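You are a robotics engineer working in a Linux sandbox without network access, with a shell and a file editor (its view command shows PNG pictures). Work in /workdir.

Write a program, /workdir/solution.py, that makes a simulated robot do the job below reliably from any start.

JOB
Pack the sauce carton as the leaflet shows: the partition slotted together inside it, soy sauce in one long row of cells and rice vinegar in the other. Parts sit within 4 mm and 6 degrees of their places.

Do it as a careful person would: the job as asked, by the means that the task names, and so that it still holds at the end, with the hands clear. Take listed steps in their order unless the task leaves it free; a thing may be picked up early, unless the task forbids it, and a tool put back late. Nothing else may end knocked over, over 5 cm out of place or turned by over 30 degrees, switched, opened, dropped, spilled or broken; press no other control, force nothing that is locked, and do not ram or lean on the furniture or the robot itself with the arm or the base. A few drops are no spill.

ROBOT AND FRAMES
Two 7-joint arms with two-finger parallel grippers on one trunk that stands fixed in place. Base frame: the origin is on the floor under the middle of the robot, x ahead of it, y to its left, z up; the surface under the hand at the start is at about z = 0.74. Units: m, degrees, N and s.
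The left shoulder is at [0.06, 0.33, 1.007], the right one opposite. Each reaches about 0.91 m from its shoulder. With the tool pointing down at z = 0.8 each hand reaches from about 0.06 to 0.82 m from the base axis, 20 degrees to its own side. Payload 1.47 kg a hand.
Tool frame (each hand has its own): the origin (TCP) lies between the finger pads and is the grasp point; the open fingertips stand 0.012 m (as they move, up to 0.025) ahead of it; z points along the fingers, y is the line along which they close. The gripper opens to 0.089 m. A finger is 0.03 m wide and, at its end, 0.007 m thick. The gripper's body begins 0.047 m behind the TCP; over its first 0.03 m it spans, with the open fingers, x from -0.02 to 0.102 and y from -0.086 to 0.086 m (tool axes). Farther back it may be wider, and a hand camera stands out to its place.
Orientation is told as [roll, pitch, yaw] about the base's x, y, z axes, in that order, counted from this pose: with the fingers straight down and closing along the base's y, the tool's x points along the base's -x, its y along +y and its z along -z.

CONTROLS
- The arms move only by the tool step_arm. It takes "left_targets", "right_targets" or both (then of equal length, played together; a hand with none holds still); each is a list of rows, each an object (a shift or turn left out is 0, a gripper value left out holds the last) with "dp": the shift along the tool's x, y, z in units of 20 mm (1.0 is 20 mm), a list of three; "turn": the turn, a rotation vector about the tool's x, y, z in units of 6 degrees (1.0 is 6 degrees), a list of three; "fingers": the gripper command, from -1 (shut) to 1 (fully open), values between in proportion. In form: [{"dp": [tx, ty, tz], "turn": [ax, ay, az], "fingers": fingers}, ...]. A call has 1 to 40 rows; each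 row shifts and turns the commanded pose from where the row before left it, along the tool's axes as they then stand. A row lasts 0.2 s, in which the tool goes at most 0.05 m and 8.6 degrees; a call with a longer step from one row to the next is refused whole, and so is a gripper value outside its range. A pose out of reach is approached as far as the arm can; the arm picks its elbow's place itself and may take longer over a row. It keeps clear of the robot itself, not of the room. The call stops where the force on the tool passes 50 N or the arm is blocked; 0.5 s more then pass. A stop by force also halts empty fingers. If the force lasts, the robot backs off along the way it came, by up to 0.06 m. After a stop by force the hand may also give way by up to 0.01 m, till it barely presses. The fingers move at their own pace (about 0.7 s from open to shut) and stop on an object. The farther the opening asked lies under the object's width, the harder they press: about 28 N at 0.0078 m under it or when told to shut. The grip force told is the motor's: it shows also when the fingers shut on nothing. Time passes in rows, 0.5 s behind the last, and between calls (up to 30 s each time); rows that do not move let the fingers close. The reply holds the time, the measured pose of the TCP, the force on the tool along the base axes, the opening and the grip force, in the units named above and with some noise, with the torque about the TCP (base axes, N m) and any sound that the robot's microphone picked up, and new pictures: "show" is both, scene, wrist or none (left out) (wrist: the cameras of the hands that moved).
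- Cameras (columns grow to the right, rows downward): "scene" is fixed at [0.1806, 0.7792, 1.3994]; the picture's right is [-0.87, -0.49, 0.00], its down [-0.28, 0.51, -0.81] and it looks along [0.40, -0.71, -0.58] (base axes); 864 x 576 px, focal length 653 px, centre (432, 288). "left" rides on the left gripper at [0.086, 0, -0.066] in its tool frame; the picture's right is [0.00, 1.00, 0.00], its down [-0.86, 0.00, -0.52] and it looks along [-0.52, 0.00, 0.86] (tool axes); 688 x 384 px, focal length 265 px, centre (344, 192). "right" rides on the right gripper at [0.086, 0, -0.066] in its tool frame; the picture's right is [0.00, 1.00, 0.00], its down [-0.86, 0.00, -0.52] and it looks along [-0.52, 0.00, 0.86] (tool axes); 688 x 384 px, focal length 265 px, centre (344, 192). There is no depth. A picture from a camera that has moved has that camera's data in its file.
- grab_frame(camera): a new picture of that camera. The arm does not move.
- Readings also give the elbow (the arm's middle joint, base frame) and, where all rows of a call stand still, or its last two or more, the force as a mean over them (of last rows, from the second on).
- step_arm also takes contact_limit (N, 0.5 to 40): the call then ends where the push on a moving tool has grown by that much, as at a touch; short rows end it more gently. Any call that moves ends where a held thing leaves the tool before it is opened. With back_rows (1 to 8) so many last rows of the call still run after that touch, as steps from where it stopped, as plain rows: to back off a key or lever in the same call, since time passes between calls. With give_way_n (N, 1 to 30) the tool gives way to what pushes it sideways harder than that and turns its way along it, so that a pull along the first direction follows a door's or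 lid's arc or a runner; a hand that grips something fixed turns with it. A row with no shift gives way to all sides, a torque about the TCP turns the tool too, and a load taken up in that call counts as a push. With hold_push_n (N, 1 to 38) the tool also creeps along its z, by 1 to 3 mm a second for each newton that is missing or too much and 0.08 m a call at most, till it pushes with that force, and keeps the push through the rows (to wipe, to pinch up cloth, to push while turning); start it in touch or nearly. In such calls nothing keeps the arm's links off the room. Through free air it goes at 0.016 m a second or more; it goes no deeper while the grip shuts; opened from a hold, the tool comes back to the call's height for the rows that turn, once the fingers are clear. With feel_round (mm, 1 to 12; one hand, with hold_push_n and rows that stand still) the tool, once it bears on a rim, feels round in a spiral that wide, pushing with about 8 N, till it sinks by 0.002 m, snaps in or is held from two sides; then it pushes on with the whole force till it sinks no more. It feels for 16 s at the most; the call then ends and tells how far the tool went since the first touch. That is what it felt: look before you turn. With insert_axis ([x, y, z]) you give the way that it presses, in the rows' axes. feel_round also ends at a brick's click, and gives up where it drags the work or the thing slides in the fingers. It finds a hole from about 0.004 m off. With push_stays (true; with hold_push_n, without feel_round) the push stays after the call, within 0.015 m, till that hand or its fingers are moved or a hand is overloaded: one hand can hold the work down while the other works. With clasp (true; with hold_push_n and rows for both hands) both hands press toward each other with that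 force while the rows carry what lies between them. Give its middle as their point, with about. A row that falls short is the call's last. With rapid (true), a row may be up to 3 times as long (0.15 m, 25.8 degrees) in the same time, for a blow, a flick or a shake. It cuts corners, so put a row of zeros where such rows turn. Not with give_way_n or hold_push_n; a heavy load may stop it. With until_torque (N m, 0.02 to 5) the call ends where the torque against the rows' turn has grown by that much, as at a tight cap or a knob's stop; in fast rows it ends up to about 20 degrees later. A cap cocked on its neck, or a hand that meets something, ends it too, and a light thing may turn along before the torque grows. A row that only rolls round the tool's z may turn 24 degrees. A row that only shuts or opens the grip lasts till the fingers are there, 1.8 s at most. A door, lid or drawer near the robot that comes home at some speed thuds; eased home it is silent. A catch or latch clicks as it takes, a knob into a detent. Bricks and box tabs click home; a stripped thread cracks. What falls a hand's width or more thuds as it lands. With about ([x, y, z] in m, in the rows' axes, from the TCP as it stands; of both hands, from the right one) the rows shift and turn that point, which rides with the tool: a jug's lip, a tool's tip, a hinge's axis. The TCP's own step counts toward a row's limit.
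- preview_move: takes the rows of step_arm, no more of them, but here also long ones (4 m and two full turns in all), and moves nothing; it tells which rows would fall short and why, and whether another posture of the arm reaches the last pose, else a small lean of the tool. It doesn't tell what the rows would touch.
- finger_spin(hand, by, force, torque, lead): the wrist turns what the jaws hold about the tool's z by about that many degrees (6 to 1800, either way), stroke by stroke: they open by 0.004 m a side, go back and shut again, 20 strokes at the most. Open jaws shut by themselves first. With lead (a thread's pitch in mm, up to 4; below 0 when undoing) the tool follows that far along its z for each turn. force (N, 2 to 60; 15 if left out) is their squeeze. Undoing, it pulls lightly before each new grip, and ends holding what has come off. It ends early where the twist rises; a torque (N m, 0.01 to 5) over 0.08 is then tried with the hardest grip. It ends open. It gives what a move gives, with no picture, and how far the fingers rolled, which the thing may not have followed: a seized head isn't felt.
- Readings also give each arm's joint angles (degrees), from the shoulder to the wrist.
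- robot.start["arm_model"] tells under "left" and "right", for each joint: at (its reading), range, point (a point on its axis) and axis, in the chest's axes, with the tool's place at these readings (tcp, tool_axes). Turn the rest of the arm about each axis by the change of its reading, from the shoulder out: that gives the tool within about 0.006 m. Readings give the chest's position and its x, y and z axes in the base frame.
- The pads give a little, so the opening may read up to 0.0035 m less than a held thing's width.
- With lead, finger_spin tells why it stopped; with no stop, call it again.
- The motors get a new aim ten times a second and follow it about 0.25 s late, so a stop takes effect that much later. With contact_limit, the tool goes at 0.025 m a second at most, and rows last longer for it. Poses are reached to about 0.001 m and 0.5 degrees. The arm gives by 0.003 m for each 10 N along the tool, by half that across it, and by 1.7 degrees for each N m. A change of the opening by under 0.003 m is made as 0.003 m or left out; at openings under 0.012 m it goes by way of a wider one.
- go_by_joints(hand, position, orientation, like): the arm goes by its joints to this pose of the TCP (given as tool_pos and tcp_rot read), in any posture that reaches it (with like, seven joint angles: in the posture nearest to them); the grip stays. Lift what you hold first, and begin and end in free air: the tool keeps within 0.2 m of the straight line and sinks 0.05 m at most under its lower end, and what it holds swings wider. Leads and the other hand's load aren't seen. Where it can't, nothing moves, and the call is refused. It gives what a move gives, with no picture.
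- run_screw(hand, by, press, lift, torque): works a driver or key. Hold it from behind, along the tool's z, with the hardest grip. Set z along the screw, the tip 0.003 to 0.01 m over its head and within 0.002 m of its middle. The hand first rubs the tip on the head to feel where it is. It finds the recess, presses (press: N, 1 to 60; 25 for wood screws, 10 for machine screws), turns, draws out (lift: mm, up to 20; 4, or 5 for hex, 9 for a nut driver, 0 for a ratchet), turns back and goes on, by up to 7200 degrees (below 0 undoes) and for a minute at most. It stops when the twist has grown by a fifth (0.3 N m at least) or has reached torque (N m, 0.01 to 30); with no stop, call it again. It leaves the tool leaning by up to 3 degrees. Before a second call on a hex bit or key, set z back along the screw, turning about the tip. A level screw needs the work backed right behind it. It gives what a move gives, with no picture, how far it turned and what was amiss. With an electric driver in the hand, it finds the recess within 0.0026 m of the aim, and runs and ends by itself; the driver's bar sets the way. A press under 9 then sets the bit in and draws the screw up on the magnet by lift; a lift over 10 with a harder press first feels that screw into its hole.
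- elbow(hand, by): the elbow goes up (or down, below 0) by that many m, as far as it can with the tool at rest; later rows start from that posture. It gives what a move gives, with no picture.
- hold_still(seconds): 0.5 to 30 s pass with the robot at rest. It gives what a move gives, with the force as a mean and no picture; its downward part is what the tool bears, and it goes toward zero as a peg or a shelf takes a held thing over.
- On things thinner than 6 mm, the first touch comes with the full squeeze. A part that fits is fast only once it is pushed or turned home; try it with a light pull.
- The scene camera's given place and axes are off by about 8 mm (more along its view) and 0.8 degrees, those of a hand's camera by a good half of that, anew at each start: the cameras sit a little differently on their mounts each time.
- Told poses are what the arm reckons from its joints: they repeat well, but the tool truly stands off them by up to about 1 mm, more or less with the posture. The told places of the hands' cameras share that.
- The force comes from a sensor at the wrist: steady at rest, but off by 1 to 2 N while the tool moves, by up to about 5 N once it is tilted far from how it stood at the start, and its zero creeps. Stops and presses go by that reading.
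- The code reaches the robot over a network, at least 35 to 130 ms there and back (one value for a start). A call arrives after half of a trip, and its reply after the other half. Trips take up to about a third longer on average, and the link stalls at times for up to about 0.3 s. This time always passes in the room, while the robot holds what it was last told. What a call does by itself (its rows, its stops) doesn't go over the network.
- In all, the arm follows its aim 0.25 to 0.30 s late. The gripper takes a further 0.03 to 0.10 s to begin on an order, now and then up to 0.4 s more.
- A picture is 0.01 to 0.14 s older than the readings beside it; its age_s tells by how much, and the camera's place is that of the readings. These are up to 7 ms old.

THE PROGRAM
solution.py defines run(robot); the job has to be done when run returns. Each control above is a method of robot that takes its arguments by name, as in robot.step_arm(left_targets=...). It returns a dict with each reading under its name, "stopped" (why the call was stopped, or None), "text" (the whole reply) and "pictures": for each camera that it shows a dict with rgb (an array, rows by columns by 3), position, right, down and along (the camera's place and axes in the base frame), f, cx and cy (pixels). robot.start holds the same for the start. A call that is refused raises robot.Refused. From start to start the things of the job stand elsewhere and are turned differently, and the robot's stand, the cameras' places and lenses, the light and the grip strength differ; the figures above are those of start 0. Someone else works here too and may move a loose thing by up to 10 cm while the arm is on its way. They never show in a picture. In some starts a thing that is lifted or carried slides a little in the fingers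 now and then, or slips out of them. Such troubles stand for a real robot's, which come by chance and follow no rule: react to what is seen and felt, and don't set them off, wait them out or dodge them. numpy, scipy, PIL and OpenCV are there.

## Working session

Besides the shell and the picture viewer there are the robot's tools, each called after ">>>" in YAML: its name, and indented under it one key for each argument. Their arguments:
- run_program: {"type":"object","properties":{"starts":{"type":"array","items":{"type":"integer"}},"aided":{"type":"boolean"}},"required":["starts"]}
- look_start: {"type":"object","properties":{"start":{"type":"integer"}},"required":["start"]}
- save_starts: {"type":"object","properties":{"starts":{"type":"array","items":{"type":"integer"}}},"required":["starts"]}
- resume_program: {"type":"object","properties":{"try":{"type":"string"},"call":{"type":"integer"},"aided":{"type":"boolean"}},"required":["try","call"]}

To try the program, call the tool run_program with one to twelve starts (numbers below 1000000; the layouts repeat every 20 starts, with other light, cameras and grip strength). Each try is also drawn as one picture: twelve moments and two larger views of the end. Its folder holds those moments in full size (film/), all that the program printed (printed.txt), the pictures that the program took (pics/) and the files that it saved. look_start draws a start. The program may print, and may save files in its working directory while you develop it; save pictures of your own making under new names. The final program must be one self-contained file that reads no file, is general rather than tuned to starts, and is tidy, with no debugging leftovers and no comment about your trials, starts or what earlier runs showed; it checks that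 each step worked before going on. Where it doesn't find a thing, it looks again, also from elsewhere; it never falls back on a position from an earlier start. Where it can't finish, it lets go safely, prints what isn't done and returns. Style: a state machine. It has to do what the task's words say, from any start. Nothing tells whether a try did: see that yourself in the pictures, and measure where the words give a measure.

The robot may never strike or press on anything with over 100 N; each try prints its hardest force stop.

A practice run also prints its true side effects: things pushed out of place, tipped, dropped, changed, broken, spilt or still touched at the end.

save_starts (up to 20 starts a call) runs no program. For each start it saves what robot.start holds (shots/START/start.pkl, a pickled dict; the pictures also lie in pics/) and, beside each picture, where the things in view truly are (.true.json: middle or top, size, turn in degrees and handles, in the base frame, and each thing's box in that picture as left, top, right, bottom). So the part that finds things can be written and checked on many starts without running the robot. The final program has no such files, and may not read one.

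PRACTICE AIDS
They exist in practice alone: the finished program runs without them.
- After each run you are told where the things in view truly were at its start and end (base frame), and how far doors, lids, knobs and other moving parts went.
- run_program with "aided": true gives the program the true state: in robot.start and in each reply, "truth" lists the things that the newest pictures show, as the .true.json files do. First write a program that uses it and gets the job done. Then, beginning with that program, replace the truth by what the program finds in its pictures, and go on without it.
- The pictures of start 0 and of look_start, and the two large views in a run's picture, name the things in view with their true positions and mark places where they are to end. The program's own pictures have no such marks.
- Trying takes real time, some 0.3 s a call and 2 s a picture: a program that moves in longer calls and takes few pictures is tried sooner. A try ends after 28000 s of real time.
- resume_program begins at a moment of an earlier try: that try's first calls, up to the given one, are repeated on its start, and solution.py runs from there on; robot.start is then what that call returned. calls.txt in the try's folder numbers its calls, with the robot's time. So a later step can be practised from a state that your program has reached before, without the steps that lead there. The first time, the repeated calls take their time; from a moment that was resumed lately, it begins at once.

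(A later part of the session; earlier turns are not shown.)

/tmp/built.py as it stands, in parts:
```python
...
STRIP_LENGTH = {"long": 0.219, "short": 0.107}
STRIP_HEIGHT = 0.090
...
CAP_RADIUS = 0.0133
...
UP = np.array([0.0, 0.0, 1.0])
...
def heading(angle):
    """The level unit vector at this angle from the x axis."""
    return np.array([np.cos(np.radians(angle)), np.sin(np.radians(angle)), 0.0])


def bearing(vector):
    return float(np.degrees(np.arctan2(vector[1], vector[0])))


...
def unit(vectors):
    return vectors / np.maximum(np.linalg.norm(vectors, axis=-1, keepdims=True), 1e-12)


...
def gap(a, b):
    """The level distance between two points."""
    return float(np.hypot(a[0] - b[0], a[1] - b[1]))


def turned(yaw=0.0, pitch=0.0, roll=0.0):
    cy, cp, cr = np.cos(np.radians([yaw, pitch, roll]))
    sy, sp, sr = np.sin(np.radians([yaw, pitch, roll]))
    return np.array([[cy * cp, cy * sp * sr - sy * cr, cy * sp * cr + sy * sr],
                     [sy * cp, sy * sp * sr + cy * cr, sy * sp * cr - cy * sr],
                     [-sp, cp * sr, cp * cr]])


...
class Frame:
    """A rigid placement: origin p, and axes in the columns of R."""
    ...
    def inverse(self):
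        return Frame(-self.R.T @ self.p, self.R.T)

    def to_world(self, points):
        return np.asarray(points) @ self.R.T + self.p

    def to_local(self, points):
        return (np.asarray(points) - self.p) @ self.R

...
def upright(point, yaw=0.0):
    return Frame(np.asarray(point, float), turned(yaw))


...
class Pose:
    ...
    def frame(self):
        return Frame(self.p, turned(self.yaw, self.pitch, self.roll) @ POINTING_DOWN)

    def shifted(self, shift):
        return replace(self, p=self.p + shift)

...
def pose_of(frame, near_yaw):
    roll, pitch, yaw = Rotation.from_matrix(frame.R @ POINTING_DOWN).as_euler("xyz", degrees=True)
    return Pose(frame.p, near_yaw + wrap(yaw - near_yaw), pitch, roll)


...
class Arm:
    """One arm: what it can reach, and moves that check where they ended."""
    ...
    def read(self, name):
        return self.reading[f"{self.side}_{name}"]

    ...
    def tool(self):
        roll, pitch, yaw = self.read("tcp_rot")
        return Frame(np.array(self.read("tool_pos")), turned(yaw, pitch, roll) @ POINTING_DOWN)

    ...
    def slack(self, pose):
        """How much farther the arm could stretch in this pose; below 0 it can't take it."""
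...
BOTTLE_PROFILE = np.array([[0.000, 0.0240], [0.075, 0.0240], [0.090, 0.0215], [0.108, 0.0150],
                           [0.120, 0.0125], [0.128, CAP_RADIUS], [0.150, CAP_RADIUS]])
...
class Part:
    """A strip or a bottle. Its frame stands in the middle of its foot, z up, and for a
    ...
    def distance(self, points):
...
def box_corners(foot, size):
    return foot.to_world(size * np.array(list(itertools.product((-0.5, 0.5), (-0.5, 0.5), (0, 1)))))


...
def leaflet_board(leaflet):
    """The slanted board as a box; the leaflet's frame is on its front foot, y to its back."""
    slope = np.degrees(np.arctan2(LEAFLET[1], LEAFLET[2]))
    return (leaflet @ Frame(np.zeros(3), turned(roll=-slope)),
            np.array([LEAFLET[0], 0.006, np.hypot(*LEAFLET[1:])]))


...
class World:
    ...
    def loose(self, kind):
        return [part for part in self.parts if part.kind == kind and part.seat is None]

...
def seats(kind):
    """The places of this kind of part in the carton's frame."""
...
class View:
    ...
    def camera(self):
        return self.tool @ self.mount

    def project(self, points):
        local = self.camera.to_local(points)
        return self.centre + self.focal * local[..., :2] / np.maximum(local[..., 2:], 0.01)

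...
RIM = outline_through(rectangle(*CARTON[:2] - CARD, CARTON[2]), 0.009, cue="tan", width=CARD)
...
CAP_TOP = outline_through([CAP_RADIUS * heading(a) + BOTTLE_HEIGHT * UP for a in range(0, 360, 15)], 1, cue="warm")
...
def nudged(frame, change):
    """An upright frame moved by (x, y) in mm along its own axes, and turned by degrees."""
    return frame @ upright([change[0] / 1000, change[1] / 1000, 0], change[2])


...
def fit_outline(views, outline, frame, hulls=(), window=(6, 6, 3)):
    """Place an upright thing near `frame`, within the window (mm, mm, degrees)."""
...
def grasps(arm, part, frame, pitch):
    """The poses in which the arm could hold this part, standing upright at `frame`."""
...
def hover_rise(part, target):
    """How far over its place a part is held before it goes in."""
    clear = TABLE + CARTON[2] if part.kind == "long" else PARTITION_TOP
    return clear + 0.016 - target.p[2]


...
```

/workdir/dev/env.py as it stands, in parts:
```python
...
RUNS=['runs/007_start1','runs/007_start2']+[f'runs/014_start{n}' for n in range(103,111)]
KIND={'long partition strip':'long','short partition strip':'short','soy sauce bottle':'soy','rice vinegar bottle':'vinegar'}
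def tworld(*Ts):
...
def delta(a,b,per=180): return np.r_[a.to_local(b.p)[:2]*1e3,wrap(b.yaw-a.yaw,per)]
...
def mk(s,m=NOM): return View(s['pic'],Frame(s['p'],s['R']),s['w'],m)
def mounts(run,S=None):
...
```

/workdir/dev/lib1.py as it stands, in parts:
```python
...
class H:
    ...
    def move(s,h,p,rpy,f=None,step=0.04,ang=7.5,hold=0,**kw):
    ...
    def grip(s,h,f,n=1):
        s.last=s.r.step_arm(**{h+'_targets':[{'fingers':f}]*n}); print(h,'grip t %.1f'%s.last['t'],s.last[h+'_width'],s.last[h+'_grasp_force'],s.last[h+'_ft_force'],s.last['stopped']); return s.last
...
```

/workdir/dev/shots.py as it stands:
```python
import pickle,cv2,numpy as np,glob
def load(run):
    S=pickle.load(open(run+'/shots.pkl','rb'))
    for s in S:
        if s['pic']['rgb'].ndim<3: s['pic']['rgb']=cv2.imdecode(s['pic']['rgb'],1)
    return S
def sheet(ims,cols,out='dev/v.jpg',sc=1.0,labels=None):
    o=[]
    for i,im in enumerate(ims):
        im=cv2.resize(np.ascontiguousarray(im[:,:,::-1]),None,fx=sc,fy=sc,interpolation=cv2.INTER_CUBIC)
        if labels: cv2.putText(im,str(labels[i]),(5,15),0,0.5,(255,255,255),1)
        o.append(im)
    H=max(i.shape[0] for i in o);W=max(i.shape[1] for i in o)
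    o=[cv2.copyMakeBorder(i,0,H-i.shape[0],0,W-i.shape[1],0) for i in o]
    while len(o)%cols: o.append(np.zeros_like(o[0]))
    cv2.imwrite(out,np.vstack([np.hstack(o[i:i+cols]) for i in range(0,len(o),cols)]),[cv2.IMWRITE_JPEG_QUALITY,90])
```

View /workdir/dev/v.jpg

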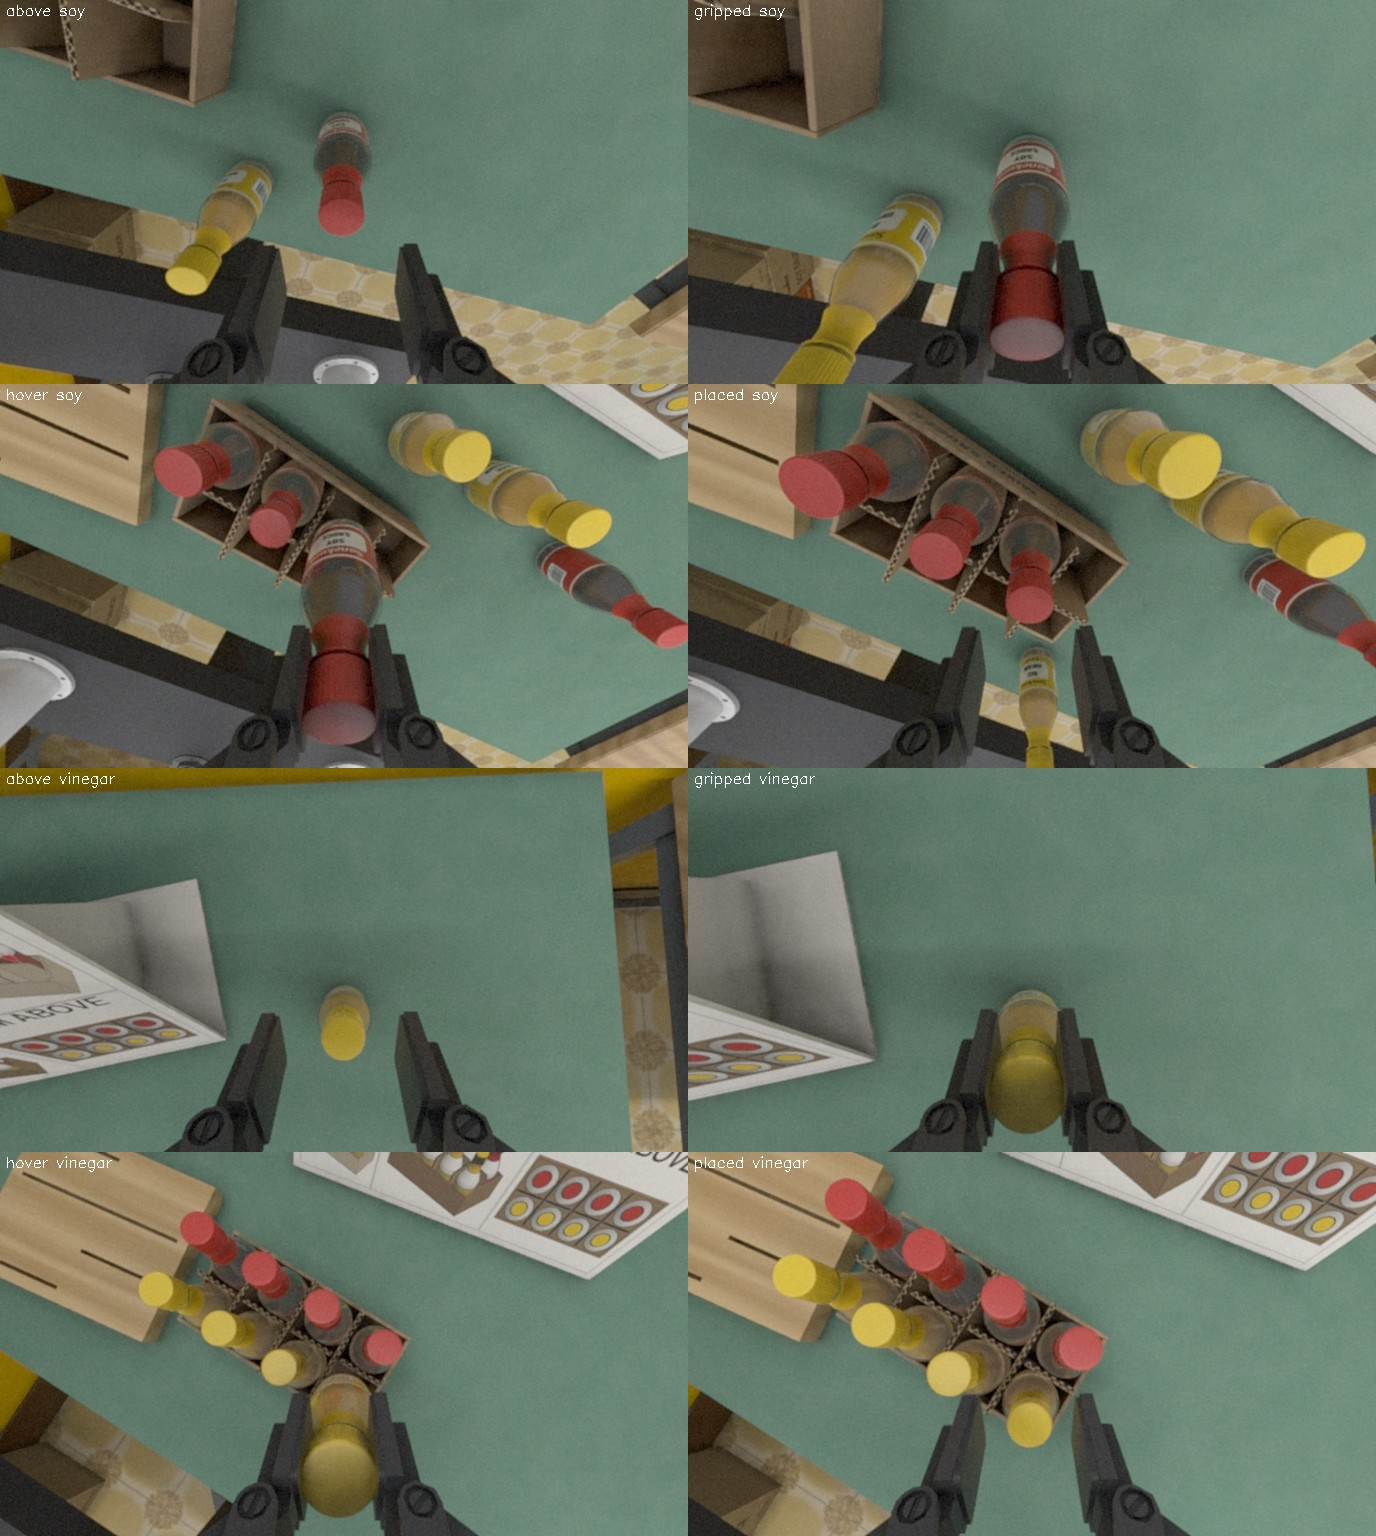

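```bash
cd /workdir; cat > /tmp/t.py <<'E'
exec(open('dev/env.py').read())
rng=np.random.default_rng(0)
for run in RUNS[2:]:
    S=load(run); M=mounts(run,S); out={}
    for s in S:
        if s['tag'].startswith(('hover','placed')):
            v=mk(s,M[s['cam']]); W=tworld(s['truth'])
            if W.carton is None or any(t['tilt']>8 for t in s['truth'] if 'leaflet' not in t['name']): continue
            t=time.time()
            hulls=[h for p in W.parts for h in p.hulls()]+[box_corners(*leaflet_board(W.leaflet))]*(W.leaflet is not None)
            fit=fit_outline([v],RIM,nudged(W.carton,rng.uniform(-1,1,3)*[4,4,2]),hulls,(6,6,3))
            out.setdefault(s['tag'].split()[0][0]+s['tag'].split()[1][:2],[]).append('(%.1f %.1f %.1f|%d %.2f|%.1f)'%(*delta(W.carton,fit.frame),fit.seen,fit.support,fit.doubt[:2].max()))
    print(run,round(time.time()-t,2))
    for k in ('hlo','hsh','hso','hvi'): print('  ',k,' '.join(out.get(k,[])))
E
python3 /tmp/t.py
```

```text
runs/014_start103 0.02
   hlo (-0.4 -0.1 0.5|49 1.00|1.3)
   hsh (0.4 1.1 0.5|67 1.00|0.2) (-0.2 0.7 0.4|68 1.00|0.2) (-0.4 0.6 0.4|65 1.00|0.2)
   hso (0.6 0.7 0.3|43 1.00|0.3) (1.5 1.0 0.4|43 1.00|0.3) (1.4 1.1 0.3|47 0.98|0.4) (2.1 0.8 0.4|46 1.00|0.4)
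   hvi (1.4 1.0 0.4|29 1.00|0.3)
runs/014_start104 0.02
   hlo (-0.5 2.3 0.1|51 1.00|0.9)
   hsh (-1.3 2.0 0.2|69 1.00|0.2) (-1.5 1.0 0.0|67 0.99|0.2) (-1.1 1.8 -0.0|65 0.85|0.3)
   hso (0.7 0.4 0.2|42 1.00|0.3) (0.8 0.6 0.2|41 0.98|0.3) (0.6 0.6 0.2|47 0.94|0.3) (1.2 0.8 0.2|45 1.00|0.3)
   hvi (1.1 0.8 0.1|35 1.00|0.3) (0.9 0.6 0.1|33 1.00|0.4) (1.4 1.1 0.1|26 1.00|0.5) (0.7 0.8 0.0|14 1.00|0.8)
runs/014_start105 0.02
   hlo (1.2 -0.7 0.3|48 0.98|0.9)
   hsh (0.1 -0.9 0.3|68 0.93|0.3) (-0.3 -0.8 0.3|68 0.94|0.3)
   hso (-0.6 0.6 0.3|32 1.00|0.3) (-0.9 0.0 0.3|22 1.00|0.4) (-1.5 -0.1 0.3|47 1.00|0.3) (0.9 -0.3 0.0|41 0.90|0.4)
   hvi (-0.3 0.1 0.1|17 1.00|0.7) (-1.0 0.0 0.2|20 1.00|0.6) (-0.5 -1.0 0.1|16 1.00|0.7) (-0.7 -1.0 -0.1|8 1.00|1.0)Traceback (most recent call last):
  File "/tmp/t.py", line 10, in <module>
    hulls=[h for p in W.parts for h in p.hulls()]+[box_corners(*leaflet_board(W.leaflet))]*(W.leaflet is not None)
                                                                ~~~~~~~~~~~~~^^^^^^^^^^^
  File "/tmp/built.py", line 358, in leaflet_board
    return (leaflet @ Frame(np.zeros(3), turned(roll=-slope)),
            ~~~~~~~~^~~~~~~~~~~~~~~~~~~~~~~~~~~~~~~~~~~~~~~~~
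TypeError: unsupported operand type(s) for @: 'NoneType' and 'Frame'
```

```bash
cd /workdir; sed -i 's/+\[box_corners(\*leaflet_board(W.leaflet))\]\*(W.leaflet is not None)//' /tmp/t.py; python3 /tmp/t.py | tail -26
```

```text
   hvi (-0.3 0.1 0.1|17 1.00|0.7) (-1.0 0.0 0.2|20 1.00|0.6) (-0.5 -1.0 0.1|16 1.00|0.7) (-0.7 -1.0 -0.1|8 1.00|1.0)
runs/014_start106 0.02
   hlo (1.0 1.3 0.3|51 0.98|1.0)
   hsh (0.9 1.2 0.3|67 1.00|0.2) (0.9 1.2 0.3|68 1.00|0.2) (0.6 0.9 0.2|61 1.00|0.3)
   hso (-0.8 0.0 -0.4|45 0.96|0.3) (-0.5 0.3 -0.4|48 1.00|0.2) (-0.5 0.2 -0.4|45 1.00|0.3) (-0.4 0.1 -0.5|39 1.00|0.3)
   hvi (-0.2 -0.4 -0.4|29 0.90|0.3) (-0.3 -0.8 -0.4|20 1.00|0.4) (-0.5 -0.9 -0.4|17 1.00|0.7) (-0.6 -0.9 -0.5|14 1.00|1.0)
runs/014_start107 0.02
   hlo (0.1 -0.8 -0.6|48 1.00|0.9)
   hsh (0.0 -0.2 -0.6|68 1.00|0.2) (0.2 -0.4 -0.6|68 0.99|0.2) (0.3 -0.5 -0.6|63 1.00|0.2)
   hso (1.1 0.5 0.3|49 1.00|0.3) (1.3 0.6 0.3|47 1.00|0.3) (1.2 0.7 0.3|50 1.00|0.3) (1.4 0.5 0.4|46 1.00|0.4)
   hvi (1.2 1.0 0.2|49 0.98|0.3) (1.0 0.7 0.2|37 1.00|0.4) (1.6 0.5 0.2|32 1.00|0.4) (1.9 0.6 0.3|36 1.00|0.3)
runs/014_start108 0.02
   hlo (0.3 0.4 0.4|50 1.00|0.8)
   hsh (-0.9 0.4 0.4|67 1.00|0.2) (-1.3 0.8 0.5|68 1.00|0.2) (-0.7 0.3 0.4|64 1.00|0.2)
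   hso (1.1 1.6 0.1|44 1.00|0.4) (1.4 1.6 0.0|47 1.00|0.3) (1.2 2.0 0.1|52 1.00|0.3) (1.2 2.4 0.1|49 1.00|0.4)
   hvi (0.5 2.2 0.2|54 0.96|0.3) (1.4 2.0 0.2|39 1.00|0.5) (1.3 2.1 0.1|33 0.97|0.4) (1.5 2.0 0.1|29 1.00|0.4)
runs/014_start109 0.02
   hlo (0.8 -0.5 -0.1|50 1.00|1.0)
   hsh (-0.2 -0.3 -0.1|67 1.00|0.3) (-0.3 -0.3 -0.1|68 1.00|0.2)
   hso (0.7 -0.3 0.1|39 0.97|0.3) (-0.1 -0.2 0.0|43 1.00|0.2) (0.7 -0.3 0.0|28 1.00|0.5) (0.5 0.1 0.1|21 1.00|0.5)
   hvi (0.5 0.3 0.1|32 1.00|0.3) (0.3 -0.2 0.2|36 1.00|0.3) (-0.2 -0.5 0.2|27 1.00|0.4) (0.3 -0.3 0.1|20 1.00|1.1)
runs/014_start110 0.03
   hlo (-0.0 0.4 0.3|49 1.00|0.8)
   hsh (0.6 0.8 0.3|68 1.00|0.2) (0.5 0.6 0.2|67 0.96|0.2) (0.6 0.2 0.4|64 0.98|0.2)
   hso 
   hvi 
```

```bash
cd /workdir; for n in 107 108 106; do echo $n; grep -E "end " runs/014_start$n/log.txt | tr -s ' ' | tr '\n' ';'; echo; done; cat > /tmp/t.py <<'E'
exec(open('dev/env.py').read())
# residual between camera-measured (bottle in hand -> carton) and truth
for run in RUNS[2:9]:
    S=load(run); M=mounts(run,S); out=[]
    for i,s in enumerate(S):
        if s['tag'] in('hover soy','hover vinegar'):
            v=mk(s,M[s['cam']]); W=tworld(s['truth']); a=S[i-3]; g=S[i-2]
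            if W.carton is None or not a['tag'].startswith('above'): continue
            va=mk(a,M[s['cam']]); vg=mk(g,M[s['cam']]); Wa=tworld(a['truth'])
            b=min([p for p in Wa.parts if not p.is_strip],key=lambda p:gap(p.frame.p,va.tool.p))
            fb=fit_outline([va],CAP_TOP,b.frame,Wa.hulls([b]),(8,8,0)).frame
            rel=vg.tool.inverse()@fb; rel=Frame(rel.p*[1,0,1],rel.R)
            fit=fit_outline([v],RIM,W.carton,[h for p in W.parts for h in p.hulls()],(6,6,3))
            held=min([p for p in W.parts if not p.is_strip],key=lambda p:gap(p.frame.p,v.tool.p))
            est=fit.frame.p-(v.tool@rel).to_world([0,0,0.075]); tru=W.carton.p-held.frame.p
            out.append(np.round([(est-tru)@heading(pose_of(v.tool,0).yaw+k)*1e3 for k in (0,90)],1))
    print(run,np.array(out).T)
E
python3 /tmp/t.py
```

```text
107
 end [0.4 0.9 0. ] 0 1; end [0.4 0.9 0. ] 0 0; end [1. 1.7 0. ] 0 0; end [-0.2 -2.5 0. ] 1 0; end [-1.5 0.1 0. ] 0; end [ 0. -0.4 0. ] 0; end [0.1 0.8 0. ] 0; end [ 0.3 -0.3 0. ] 0; end [-0.3 0.3 0. ] 0; end [-1. -0.4 0. ] 0; end [0.9 0. 0. ] 0; end [0.6 0.3 0. ] 0;
108
 end [-0.2 -1. 0. ] 0 1; end [-0.2 -1. 0. ] 0 0; end [ 0.3 -0.3 0. ] 0 1; end [-0.5 -0.7 0. ] 0 0; end [ 0.4 -0.7 0. ] 0; end [-0.1 0.8 0. ] 0; end [-0.2 -0.8 0. ] 0; end [-0.7 0.7 0. ] 0; end [-1.2 -0.2 0. ] 0; end [ 1. -0.4 0. ] 0; end [0.3 0.1 0. ] 0; end [1.5 0.2 0. ] 0;
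106
 end [ 1. -1. 0.] 0 0; end [-1. 1. 0.] 0 1; end [-1. 1.2 0. ] 0 0; end [ 0. -1.3 0. ] -1 0; end [-0.4 -1.3 0. ] 0; end [-0.1 0.7 0. ] 0; end [-0.9 0.7 0. ] 0; end [-0.6 -2.3 0. ] 0; end [0.6 0.3 0. ] 0; end [-0.1 0.3 0. ] 0; end [-0.9 0.3 0. ] 0; end [0.4 0.3 0. ] 0;
runs/014_start103 [[0.2 0.  0.7 0.5 0.6 0.8]
 [0.7 1.1 1.9 2.1 0.3 1.4]]
runs/014_start104 [[ 0.1  0.3  0.1 -0.3  1.2 -0.5 -0.3 -0.4]
 [-0.3  0.7  1.4  1.   0.9  0.6 -0.6  0.5]]
runs/014_start105 [[-0.3 -0.3  0.3  0.1 -0.6 -0.9 -0.1  0.8]
 [-0.4 -0.1 -0.6  1.7 -0.8 -0.4  0.6 -0.5]]
runs/014_start106 [[-0.1 -0.3 -0.3 -0.4  0.4  0.9  0.7  0.2]
 [-0.1 -0.5 -1.8  0.3  0.8  1.4 -0.4  0.1]]
runs/014_start107 [[ 0.6 -0.3  0.4  0.2  0.9  0.8  0.2  0.3]
 [ 0.6  1.9  1.9  1.2  0.3  1.1  1.7  0.6]]
runs/014_start108 [[-0.1 -0.4  0.1  0.  -0.4 -0.3 -0.1 -0.3]
 [ 0.8  0.6  0.8 -0.8 -0.1  1.3  1.2  1.5]]
runs/014_start109 [[ 0.5 -0.2  0.1  0.3  0.9  0.3  0.5 -0.1]
 [ 1.  -1.4  0.1 -1.  -0.3 -0.2  0.6 -0.5]]
```

```bash
cd /workdir; cat > /tmp/t.py <<'E'
exec(open('dev/env.py').read())
def sym(v,frame,zs,rfun,ext=1.25):
    # mirror symmetry of the picture about the thing's axis, as lateral offset in mm
    best=[]
    side=v.tool.R[:,1]; cam=v.camera.p
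    offs=np.arange(-4,4.01,0.1)*1e-3; sc=[]
    im=cv2.GaussianBlur(v.rgb.astype(np.float32),(0,0),0.8); im=im/(im.sum(2,keepdims=True)+30)
    for o in offs:
        e=0
        P=np.array([frame.to_world([0,0,z]) for z in zs]); r=np.array([rfun(z) for z in zs])
        u=np.linspace(0.75,ext,14)[None,:,None]*r[:,None,None]*side
        a=v.project(P[:,None]+o*side+u).astype(np.float32); b=v.project(P[:,None]+o*side-u).astype(np.float32)
        A=cv2.remap(im,a,None,1);B=cv2.remap(im,b,None,1); sc.append(np.abs(np.diff(A,axis=1)-np.diff(B,axis=1)).mean()+np.abs(A-B).mean())
    return offs[np.argmin(sc)]*1e3
for run in RUNS[2:9]:
    S=load(run); M=mounts(run,S); out=[]
    for i,s in enumerate(S):
        if s['tag'] in('hover soy','hover vinegar'):
            v=mk(s,M[s['cam']]); W=tworld(s['truth']); a=S[i-3]; g=S[i-2]
            if W.carton is None or not a['tag'].startswith('above'): continue
            va=mk(a,M[s['cam']]); vg=mk(g,M[s['cam']]); Wa=tworld(a['truth'])
            b=min([p for p in Wa.parts if not p.is_strip],key=lambda p:gap(p.frame.p,va.tool.p))
            fb=fit_outline([va],CAP_TOP,b.frame,Wa.hulls([b]),(8,8,0)).frame
            rel=vg.tool.inverse()@fb; y0=rel.p[1]; rel=Frame(rel.p*[1,0,1],rel.R)
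            fit=fit_outline([v],RIM,W.carton,[h for p in W.parts for h in p.hulls()],(6,6,3))
            held=min([p for p in W.parts if not p.is_strip],key=lambda p:gap(p.frame.p,v.tool.p))
            est=fit.frame.p-(v.tool@rel).to_world([0,0,0.075]); tru=W.carton.p-held.frame.p
            f=vg.tool@rel; R=lambda z:np.interp(z,*BOTTLE_PROFILE.T)
            out.append(np.round([(est-tru)@v.tool.R[:,1]*1e3,sym(vg,f,np.arange(0.01,0.06,0.004),R),sym(vg,f,np.arange(0.13,0.15,0.002),R),y0*1e3,v.tool.to_local(held.frame.p)[1]*1e3,pose_of(v.tool,0).pitch,pose_of(v.tool,0).roll,pose_of(vg.tool,0).roll],1))
    print(run); print(np.array(out).T)
E
python3 /tmp/t.py
```

```text
runs/014_start103
[[ 0.6  1.   2.1  1.9  0.3  1.9]
 [ 0.  -0.2  0.9  0.8 -0.2  1.9]
 [ 0.  -0.2  0.5  0.  -1.   1. ]
 [ 0.3  1.1  1.7  1.7  0.4  2.3]
 [-0.5 -0.8  0.  -0.5 -1.  -0.3]
 [15.  14.9  0.  14.8 14.8  0. ]
 [ 0.1  0.1 -0.1  0.2 -0.  -0.4]
 [-0.1  0.  -0.2 -0.1  0.3 -0.5]]
runs/014_start104
[[-0.4  0.9  1.6  1.3  0.9  0.7 -0.6  0.7]
 [-0.9 -0.8  0.2 -0.4 -0.4 -0.2 -1.1 -2.5]
 [-1.  -0.7 -0.1 -0.4 -0.1 -0.7 -1.5 -0.7]
 [-1.5 -0.8 -0.4  0.4 -2.3 -0.7 -1.3 -0.3]
 [-0.8  0.1  0.6 -0.2 -0.4 -0.3 -1.7 -0.2]
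 [15.3 15.   0.1  0.3 15.1 15.1  0.1 33.2]
 [ 0.1 -0.2 -0.1 -0.2  0.  -0.1  0.  -0.2]
 [ 0.3  0.1 -0.1  0.   0.   0.1  0.5  0.1]]
runs/014_start105
[[-0.5  0.1 -0.7  1.5 -0.9 -0.6  0.4 -0.9]
 [ 2.2  3.4 -0.2 -0.2  1.9 -0.2  0.1 -0.6]
 [ 0.2  0.8  0.6  0.3  0.2 -0.1  0.8 -0.1]
 [-0.5 -1.4 -1.  -2.2 -2.3 -0.5 -1.7 -1.7]
 [ 0.3  0.6  0.1  0.6 -0.5  0.3 -0.3 -0.9]
 [24.8 40.  14.7  0.2 25.  15.1  0.1  0.2]
 [ 0.1 -0.2  0.1  0.1  0.1  0.2  0.1  0.3]
 [ 0.  -0.2 -0.1  0.   0.1  0.2 -0.2  0.2]]
runs/014_start106
[[ 0.2 -0.3 -1.4  0.6  1.   1.4 -0.4  0.2]
 [ 1.7 -0.1 -0.6  1.1  1.5  1.7  0.3  1. ]
 [ 0.7  0.1 -0.3  0.9  1.2  1.8  0.1  0.8]
 [ 1.4 -0.7 -1.3  0.4  1.1  1.  -1.1 -0.2]
 [ 0.7  0.6 -0.5  0.8  0.4  0.4 -0.4 -0.1]
 [-0.2  0.1  0.   0.  -0.1 15.   0.1  0. ]
 [-0.2 -0.1 -0.3 -0.2 -0.1  0.   0.  -0.1]
 [ 0.   0.3  0.4 -0.1 -0.2 -0.4  0.3  0. ]]
runs/014_start107
[[ 0.7  1.8  1.9  1.4  0.4  0.9  1.5  0.8]
 [ 0.2  1.3  1.   0.6 -0.2  0.8  1.2  0. ]
 [ 0.   0.7  0.7  0.5 -0.2  0.3  1.  -0.7]
 [-0.3  1.8  1.5  0.5 -0.3  0.8  1.2  0.1]
 [-0.4  0.1  0.4 -0.2 -0.8 -0.2 -0.6 -0.5]
 [ 0.   0.   0.2  0.   0.3  0.1 -0.1  0.2]
 [-0.1  0.1  0.  -0.1 -0.1  0.1  0.2 -0.2]
 [ 0.1 -0.2 -0.2 -0.1  0.2  0.  -0.3  0.4]]
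runs/014_start108
[[ 0.8  0.5  0.4 -0.9 -0.2  0.9  0.9  1.4]
 [ 2.1  1.7  1.1  0.6  0.3  1.7  1.   1.9]
 [ 0.   0.3  0.2 -0.4  0.   1.3  0.   0.6]
 [ 1.4  0.9  0.4 -0.1 -0.6  0.3  0.7  1.3]
 [-0.8 -1.3 -1.1 -1.9 -1.5 -1.7 -0.7 -0.6]
 [15.  15.1  0.2  0.2  0.1  0.   0.1  0.2]
 [-0.   0.1  0.3  0.1  0.1  0.3  0.2  0.1]
 [-0.   0.   0.   0.3  0.1 -0.4  0.1 -0.2]]
runs/014_start109
[[ 1.  -1.3 -0.  -1.  -0.4 -0.1  0.6 -0.1]
 [ 0.3 -0.9  0.6 -1.1 -0.7 -1.2  0.3  0.5]
 [ 0.7 -0.8  0.4 -0.9 -0.1  0.2  0.1 -0.4]
 [ 0.9 -0.4  0.9 -0.8 -0.5 -1.4  1.   0.2]
 [ 1.  -0.9  0.1 -0.5 -0.6 -0.   0.7  0.4]
 [-0.2  0.  -0.4 -0.1 -0.2 -0.2 -0.1  0. ]
 [ 0.  -0.1  0.1  0.   0.1 -0.1  0.  -0.3]
 [-0.4  0.2 -0.3  0.3 -0.1 -0.2 -0.2  0. ]]
```

```bash
cd /workdir; cat > /tmp/grip.py <<'E'
class Grip:
    """A part in a hand. It is followed by its looks in the picture taken at gripping."""

    def __init__(self, part, view):
        self.part = part
        self.frame = self.first = view.tool.inverse() @ part.frame
        lines = part.surface(view.tool.R[:, 0] @ part.frame.R)
        points = part.frame.to_world(lines)
        pixels = view.project(points)
        inside = ((pixels > 4) & (pixels < np.array(view.rgb.shape[1::-1]) - 5)).all(axis=-1)
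        rays = points[..., None, :] + np.arange(0.004, 0.13, 0.006)[:, None] * unit(view.camera.p - points)[..., None, :]
        hidden = (part.distance(rays.reshape(-1, 3)).reshape(rays.shape[:-1]) < 0.0005).any(axis=-1)
        self.seen = inside & ~hidden
        self.lines = self.first.to_world(lines)
        self.looks = self.sample(view, self.lines[None])[0]

    def sample(self, view, lines):
        pixels = view.project(view.tool.to_world(lines)).astype(np.float32)
        logs = np.log(cv2.GaussianBlur(view.rgb.astype(np.float32), (0, 0), 1.0) + 12)
        values = cv2.remap(logs, pixels.reshape(len(pixels), -1, 2), None, cv2.INTER_LINEAR).reshape(*pixels.shape[:-1], 3)
        steps = np.tanh((values[:, :, 2:] - values[:, :, :-2]) / 0.3) * (self.seen[:, 2:] & self.seen[:, :-2])[..., None]
        return unit(steps.reshape(len(steps), -1))

    def follow(self, view):
        best, span = np.zeros(3), np.array([4, 8, 3] if self.part.is_strip else [8, 26, 9.])
        for count in (7, 3, 3, 3):
            tried = best + span * np.array(list(itertools.product(np.linspace(-1, 1, 2 * count + 1), repeat=3)))
            moves = [Frame(np.array([x, 0, z]) / 1000, turned(pitch=pitch)) for x, z, pitch in tried]
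            scores = self.sample(view, np.array([move.to_world(self.lines) for move in moves])) @ self.looks
            best, span = tried[scores.argmax()], span * 1.3 / count
        self.frame = moves[scores.argmax()] @ self.first
        return scores.max(), best

def surface(self, toward):
    if self.is_strip:
        half=STRIP_LENGTH[self.kind]/2
        return np.array([[[x,y,STRIP_HEIGHT] for x in np.arange(-half,half,0.0007)] for y in (-0.001,0,0.001)])
    z=np.arange(0.002,0.15,0.001); r=np.interp(z,*BOTTLE_PROFILE.T)
    rr=np.r_[r,np.arange(CAP_RADIUS,-CAP_RADIUS-0.002,-0.001)]; zz=np.r_[z,np.full(len(rr)-len(z),0.15)]
    a=bearing(toward)
    out=[]
    for k in (-30,-15,0,15,30):
        side=np.abs(np.r_[r,np.full(len(rr)-len(z),CAP_RADIUS)])*np.sin(np.radians(k))
        out.append((rr*np.cos(np.radians(k)))[:,None]*heading(a)+side[:,None]*heading(a+90)+zz[:,None]*UP)
    return np.array(out)
Part.surface=surface
E
cat > /tmp/t.py <<'E'
exec(open('dev/env.py').read()); exec(open('/tmp/grip.py').read())
for run in RUNS:
    S=load(run); M=mounts(run,S); out=[]; print(run)
    for i,s in enumerate(S):
        tag=s['tag'].split()
        if tag[0]=='gripped':
            v=mk(s,M[s['cam']]); W=tworld(s['truth']); c=[p for p in W.parts if p.kind==tag[1]]
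            if not c: g=None; continue
            part=min(c,key=lambda p:gap(p.frame.p,v.tool.p)); g=Grip(part,v); c0=v.tool.to_local(part.frame.to_world([0,0,0.045 if part.is_strip else 0.075]))
            if gap(part.frame.p,v.tool.p)>0.01: g=None
        elif tag[0]=='hover' and g:
            v=mk(s,M[s['cam']]); t0=time.time(); sc,b=g.follow(v); dt=time.time()-t0
            t=min([t for t in s['truth'] if KIND.get(t['name'])==tag[1]],key=lambda t:np.linalg.norm(np.array(t['centre'])-v.tool.to_world(c0)))
            d=(v.tool.to_local(t['centre'])-c0)*1e3; e=(g.frame.to_world([0,0,0.045 if part.is_strip else 0.075])-c0)*1e3
            print('  %s p%2d %.2f %s est(%.1f %.1f) true(%.1f %.1f t%d)'%(tag[1][:2],pose_of(v.tool,0).pitch+.5,sc,np.round(b,1),e[0],e[2],d[0],d[2],t['tilt']),end='\n' if len(out)%2 else ''); out.append(1)
    print(' dt',round(dt,2))
E
python3 /tmp/t.py
```

```text
runs/007_start1
  lo p 0 0.82 [-0.2  5.2 -0.1] est(-0.2 5.2) true(-0.4 4.6 t0)  sh p 0 0.94 [ 0.1 -0.1  0. ] est(0.2 -0.1) true(-0.8 0.1 t1)
  sh p 0 0.95 [-0.1  0.1 -0. ] est(-0.1 0.1) true(0.3 0.4 t0)  sh p 0 0.95 [-0.1  0.1 -0.1] est(-0.2 0.1) true(0.2 0.4 t0)
  so p33 0.84 [-0.1  0.   0.2] est(0.1 0.1) true(0.3 -0.4 t1)  so p25 0.85 [ 0.3 -0.3 -0.2] est(0.0 -0.4) true(-0.1 0.7 t0)
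  vi p33 0.88 [-1.6  1.6  0. ] est(-1.6 1.6) true(-1.3 1.2 t0)  vi p15 0.81 [-0.1  0.   0. ] est(-0.1 -0.0) true(-0.2 -0.5 t0)
  vi p25 0.80 [-0.1  0.   0.1] est(0.0 0.1) true(0.6 0.4 t0) dt 0.26
runs/007_start2
  lo p 0 0.94 [ 0.   4.4 -0. ] est(0.0 4.4) true(0.6 4.8 t0)  sh p 0 0.97 [0. 0. 0.] est(0.0 0.0) true(0.8 -0.4 t0)
  sh p 0 0.96 [0.  0.  0.1] est(0.1 0.0) true(-0.6 0.5 t0)  sh p 0 0.96 [ 0.   3.8 -0.3] est(-0.2 3.8) true(0.1 3.3 t0)
  so p 0 0.89 [-0.3  0.3  0.1] est(-0.2 0.3) true(-0.6 -0.7 t0)  so p25 0.78 [ 0.4 -0.4 -0.6] est(-0.2 -0.7) true(-0.8 0.1 t0)
  so p33 0.83 [0.1 0.  0.1] est(0.2 0.1) true(-0.2 -0.3 t0)  so p 0 0.78 [ 1.4 12.9 -0.2] est(1.2 12.8) true(1.8 12.9 t0)
  vi p 0 0.20 [-8.7  8.3 -8.2] est(-18.0 7.8) true(-50.6 -24.5 t54)  vi p 0 0.87 [-1.4  2.7  0.7] est(-0.6 2.7) true(0.1 1.0 t0)
  vi p 0 0.72 [-3.1  3.4  1.2] est(-1.8 3.4) true(-0.5 -0.2 t0) dt 0.26
runs/014_start103
  lo p 0 0.97 [0. 0. 0.] est(-0.0 0.0) true(0.4 0.4 t0)  sh p 0 0.93 [0.2 4.2 0.3] est(0.4 4.2) true(0.0 4.0 t0)
  sh p 0 0.95 [ 0.1 -0.1  0.1] est(0.2 -0.1) true(0.3 -0.5 t0)  sh p 0 0.96 [ 0.1 -0.1  0.1] est(0.1 -0.1) true(-0.3 -0.0 t0)
  so p15 0.76 [ 0.   0.  -0.1] est(-0.1 -0.0) true(0.8 -0.3 t0)  so p15 0.82 [-0.4  0.4 -0.1] est(-0.5 0.4) true(0.1 0.2 t0)
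  so p 0 0.93 [-0.1  0.   0. ] est(-0.1 -0.0) true(-0.3 -0.5 t0)  so p15 0.90 [-0.3  0.3  0. ] est(-0.3 0.3) true(0.8 0.4 t1)
  vi p15 0.80 [-0.9  1.   0.1] est(-0.8 1.0) true(0.6 -0.6 t0)  vi p 0 0.91 [0. 0. 0.] est(0.0 -0.0) true(0.0 1.7 t0)
 dt 0.26
runs/014_start104
  lo p 0 0.95 [-0.1  0.1  0. ] est(-0.1 0.1) true(-0.5 0.2 t0)  sh p 0 0.88 [-0.4  0.3 -0.2] est(-0.5 0.3) true(-1.7 -0.2 t1)
  sh p 0 0.96 [ 0.3 -0.2  0.1] est(0.4 -0.2) true(-1.3 -0.1 t0)  sh p 0 0.91 [-0.1  0.1 -0.1] est(-0.1 0.1) true(-1.4 -0.4 t1)
  so p15 0.69 [-0.3  0.3  0. ] est(-0.3 0.3) true(-0.6 -1.0 t1)  so p15 0.71 [-6.8  6.4  1.9] est(-4.7 7.0) true(-0.6 -0.7 t0)
  so p 0 0.85 [ 0.6 -0.7 -0.2] est(0.4 -0.7) true(-0.3 0.3 t0)  so p 0 0.77 [-1.4  1.3  0.6] est(-0.8 1.3) true(0.3 0.0 t0)
  vi p15 0.68 [-6.8  6.4  2. ] est(-4.6 7.0) true(-0.6 0.1 t0)  vi p15 0.79 [-0.1  0.   0. ] est(-0.1 -0.0) true(0.4 -0.1 t0)
  vi p 0 0.90 [ 0.3 -0.3 -0.1] est(0.2 -0.3) true(-0.2 0.1 t1)  vi p33 0.79 [-0.2  0.   0.5] est(0.2 0.3) true(-0.4 -0.4 t1)
 dt 0.26
runs/014_start105
  lo p 0 0.94 [0. 0. 0.] est(0.0 -0.0) true(0.1 0.0 t1)  sh p 0 0.97 [0. 0. 0.] est(0.0 0.0) true(0.8 0.2 t0)
  sh p 0 0.96 [-0.1  0.1 -0.1] est(-0.2 0.1) true(0.3 0.4 t0)  so p25 0.78 [ 0.4 -0.4 -0.5] est(-0.1 -0.6) true(-1.3 1.9 t0)
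  so p40 0.60 [  9.3 -10.   -0.6] est(8.8 -10.4) true(0.9 0.6 t1)  so p15 0.63 [ 0.   0.  -0.1] est(-0.1 -0.0) true(0.5 -0.4 t0)
  so p 0 0.85 [-0.7  0.9  0.3] est(-0.4 0.9) true(-0.8 1.2 t0)  vi p25 0.87 [-0.4  0.4  0. ] est(-0.4 0.4) true(-0.5 1.7 t1)
  vi p15 0.79 [-0.9  1.   0.1] est(-0.8 1.0) true(0.6 0.1 t0)  vi p 0 0.87 [-1.8  2.1  0.7] est(-1.0 2.1) true(0.7 -0.1 t0)
  vi p 0 0.86 [-1.8  2.1  0.7] est(-1.0 2.1) true(0.2 0.4 t1) dt 0.27
runs/014_start106
  lo p 0 0.97 [-0.1  0.1 -0.1] est(-0.1 0.1) true(-0.8 0.4 t0)  sh p 0 0.98 [0. 0. 0.] est(-0.0 0.0) true(0.0 1.0 t0)
  sh p 0 0.96 [-0.4  0.3 -0.2] est(-0.6 0.3) true(1.3 0.8 t1)  sh p 0 0.97 [0. 0. 0.] est(-0.0 0.0) true(2.4 0.3 t0)
  so p 0 0.86 [-0.3  0.3  0.1] est(-0.2 0.3) true(0.0 0.6 t0)  so p 0 0.82 [-1.7  1.8  0.6] est(-0.9 1.8) true(0.1 0.7 t0)
  so p 0 0.85 [-0.3  0.3  0.1] est(-0.2 0.3) true(0.3 -0.4 t1)  so p 0 0.85 [-1.8  1.9  0.7] est(-1.0 1.9) true(0.3 0.3 t0)
  vi p 0 0.91 [ 0.3 -0.3 -0.1] est(0.2 -0.3) true(-0.4 0.2 t0)  vi p15 0.83 [-2.3  2.3  0.7] est(-1.6 2.5) true(-1.4 0.9 t1)
  vi p 0 0.90 [ 0.7 -0.7 -0.3] est(0.3 -0.7) true(0.1 1.4 t0)  vi p 0 0.78 [ 1.8 -1.9 -0.8] est(0.9 -1.9) true(0.6 0.0 t0)
 dt 0.27
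runs/014_start107
  lo p 0 0.95 [0. 0. 0.] est(0.0 0.0) true(-0.9 -0.9 t1)  sh p 0 0.97 [0. 0. 0.] est(-0.0 0.0) true(0.1 -0.1 t0)
  sh p 0 0.98 [-0.3  0.2 -0.2] est(-0.4 0.2) true(0.0 -0.5 t0)  sh p 0 0.97 [-0.1  0.1 -0.1] est(-0.2 0.1) true(0.8 -0.7 t0)
  so p 0 0.85 [0. 0. 0.] est(0.0 0.0) true(0.1 0.5 t0)  so p 0 0.80 [-1.9  2.1  0.7] est(-1.1 2.1) true(0.1 0.2 t1)
  so p 0 0.73 [-2.9  3.4  1.1] est(-1.7 3.4) true(-0.2 0.4 t0)  so p 0 0.67 [-2.4  2.8  0.8] est(-1.4 2.8) true(-0.1 -0.5 t0)
  vi p 0 0.92 [0. 0. 0.] est(0.0 -0.0) true(-0.6 0.7 t0)  vi p 0 0.89 [ 0.   0.  -0.1] est(-0.1 0.0) true(-0.6 0.3 t0)
  vi p 0 0.83 [-2.1  2.5  0.8] est(-1.2 2.5) true(0.4 -0.4 t1)  vi p 0 0.85 [-1.8  2.1  0.7] est(-1.0 2.1) true(-0.4 -0.3 t0)
 dt 0.27
runs/014_start108
  lo p 0 0.98 [ 0.1  0.  -0.1] est(0.0 -0.0) true(0.7 0.1 t0)  sh p 0 0.97 [ 0.2 -0.1  0.1] est(0.2 -0.1) true(0.3 -0.2 t0)
  sh p 0 0.96 [0. 0. 0.] est(-0.0 0.0) true(-0.9 -0.0 t0)  sh p 0 0.99 [0. 0. 0.] est(-0.0 -0.0) true(0.4 0.5 t0)
  so p15 0.73 [ 2.4 -2.6 -0.6] est(1.8 -2.8) true(0.5 0.0 t1)  so p15 0.69 [-0.1  0.   0. ] est(-0.1 0.0) true(0.7 -0.9 t1)
  so p 0 0.78 [-3.3  3.7  1.3] est(-1.9 3.7) true(0.3 -0.0 t1)  so p 0 0.86 [-0.6  0.7  0.1] est(-0.4 0.7) true(-1.0 0.6 t0)
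  vi p 0 0.83 [-3.3  3.7  1.3] est(-1.9 3.7) true(0.4 -0.6 t0)  vi p 0 0.82 [-1.9  2.1  0.8] est(-1.0 2.1) true(0.1 0.1 t1)
  vi p 0 0.82 [-1.8  1.9  0.8] est(-0.9 1.9) true(-0.2 0.1 t1)  vi p 0 0.86 [-1.7  1.9  0.7] est(-0.9 1.9) true(-0.0 -1.0 t1)
 dt 0.28
runs/014_start109
  lo p 0 0.94 [0. 0. 0.] est(0.1 0.0) true(-0.2 -0.2 t0)  sh p 0 0.93 [-0.1  0.1 -0.1] est(-0.2 0.1) true(-0.8 0.4 t0)
  sh p 0 0.91 [0. 0. 0.] est(-0.0 0.0) true(-0.5 0.4 t0)  so p 0 0.74 [-2.3  2.5  1. ] est(-1.2 2.5) true(0.5 -0.1 t0)
  so p 0 0.76 [-1.7  1.9  0.7] est(-0.9 1.9) true(-0.3 0.6 t0)  so p 0 0.75 [-0.9  1.   0.3] est(-0.5 1.0) true(0.0 -0.2 t1)
  so p 0 0.81 [-0.1  0.   0. ] est(-0.1 -0.0) true(0.4 -0.0 t0)  vi p 0 0.81 [-1.2  1.3  0.6] est(-0.6 1.3) true(-0.9 0.2 t0)
  vi p 0 0.84 [ 0.1  0.  -0.1] est(-0.0 0.0) true(0.2 -0.4 t1)  vi p 0 0.81 [-0.3  0.3  0.1] est(-0.2 0.3) true(0.2 -0.1 t0)
  vi p 0 0.73 [ 1.6 -1.6 -0.8] est(0.7 -1.6) true(0.7 0.0 t0) dt 0.27
runs/014_start110
  lo p 0 0.97 [0. 0. 0.] est(-0.0 0.0) true(-0.7 0.0 t1)  sh p 0 0.98 [0. 0. 0.] est(-0.0 0.0) true(-0.2 0.4 t0)
  sh p 0 0.95 [-0.1  0.1 -0.2] est(-0.2 0.1) true(-0.8 -0.0 t0)  sh p 0 0.93 [0. 0. 0.] est(-0.0 0.0) true(0.3 -0.2 t0)
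  so p 0 0.84 [ 1.2 -1.3 -0.6] est(0.5 -1.3) true(-0.4 0.2 t1)  so p15 0.55 [-0.2  0.   0.1] est(-0.1 0.0) true(-0.1 0.7 t0)
  vi p15 0.31 [-5.6 16.  -1.6] est(-7.4 15.5) true(16.3 1.4 t16)  vi p15 0.48 [-2.3  1.4  0.7] est(-1.5 1.6) true(-1.0 0.2 t1)
  vi p 0 0.82 [-1.   1.2  0.3] est(-0.7 1.2) true(-0.3 -0.5 t0)  vi p 0 0.84 [-0.1  0.   0. ] est(-0.1 -0.0) true(-0.5 -0.3 t1)
 dt 0.27
```

```bash
cd /workdir; cat dev/layouts.py; cat > /tmp/t.py <<'E'
exec(open('dev/env.py').read())
class Rb: pass
def layout(n):
    rb=Rb(); rb.start=pickle.load(open(f'shots/{n}/start.pkl','rb'))
    T=[]
    for f in glob.glob(f'shots/{n}/pics/*.true.json'):
        j=json.load(open(f)); T.append(j if isinstance(j,list) else j.get('things',j))
    return rb,tworld(*T)
for n in range(40):
    rb,W=layout(n); L,R=Arm(rb,'left'),Arm(rb,'right')
    def best(a,kind,f): return max(a.slack(q.shifted(rise*UP)) for p in (0,15,25,35) for q in grasps(a,Part(kind,f),f,p))
    out=[]
    for a in (L,R):
        o=[]
        for kind in ('long','short'):
            for s in seats(kind):
                f=W.carton@upright(s,90*(kind=='short')); rise=hover_rise(Part(kind,f),f); o.append(round(best(a,kind,f)*1e3))
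        out.append(o)
    if min(out[0])<40: print(n,np.round(W.carton.p[:2],3),round(W.carton.yaw),out,[len(W.loose(k)) for k in KIND.values()],W.holder and np.round(W.holder.p[:2],2))
E
python3 /tmp/t.py
```

```text
import pickle,json,numpy as np
for s in range(20):
    d=pickle.load(open(f'shots/{s}/start.pkl','rb'))
    th={}
    for c in ['scene','left','right']:
        for t in json.load(open(f'shots/{s}/pics/000_{c}.true.json'))['things']:
            th[(t['name'],tuple(t['centre']))]=t
    print('==',s,'L',d['left_tool_pos'],d['left_tcp_rot'],'R',d['right_tool_pos'],d['right_tcp_rot'],'chest',d['chest position'],'scene',d['pictures']['scene']['position'],d['pictures']['scene']['f'],d['pictures']['left']['f'],d['pictures']['right']['f'])
    for t in th.values():
        if 'bottle' not in t['name']: print('   ',t['name'],t['centre'],t['size'],t['yaw'],t['tilt'],t['foot_top_z'])
    print('    soy',[t['centre'][:2] for t in th.values() if 'soy' in t['name']],[t['size'] for t in th.values() if 'soy' in t['name']][0])
    print('    vin',[t['centre'][:2] for t in th.values() if 'vin' in t['name']])
5 [0.656 0.025] -11 [[166, 59, 4, 114], [111, 94, 47, 140]] [1, 3, 4, 4] [0.62 0.25]
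18 [ 0.684 -0.082] 4 [[65, 33, -16, 82], [163, 61, 6, 116]] [1, 3, 4, 4] None
25 [0.656 0.025] -11 [[166, 59, 4, 114], [111, 94, 47, 140]] [1, 3, 4, 4] [0.62 0.25]
38 [ 0.684 -0.082] 4 [[65, 33, -16, 81], [163, 61, 6, 116]] [1, 3, 4, 4] [0.65 0.38]
```

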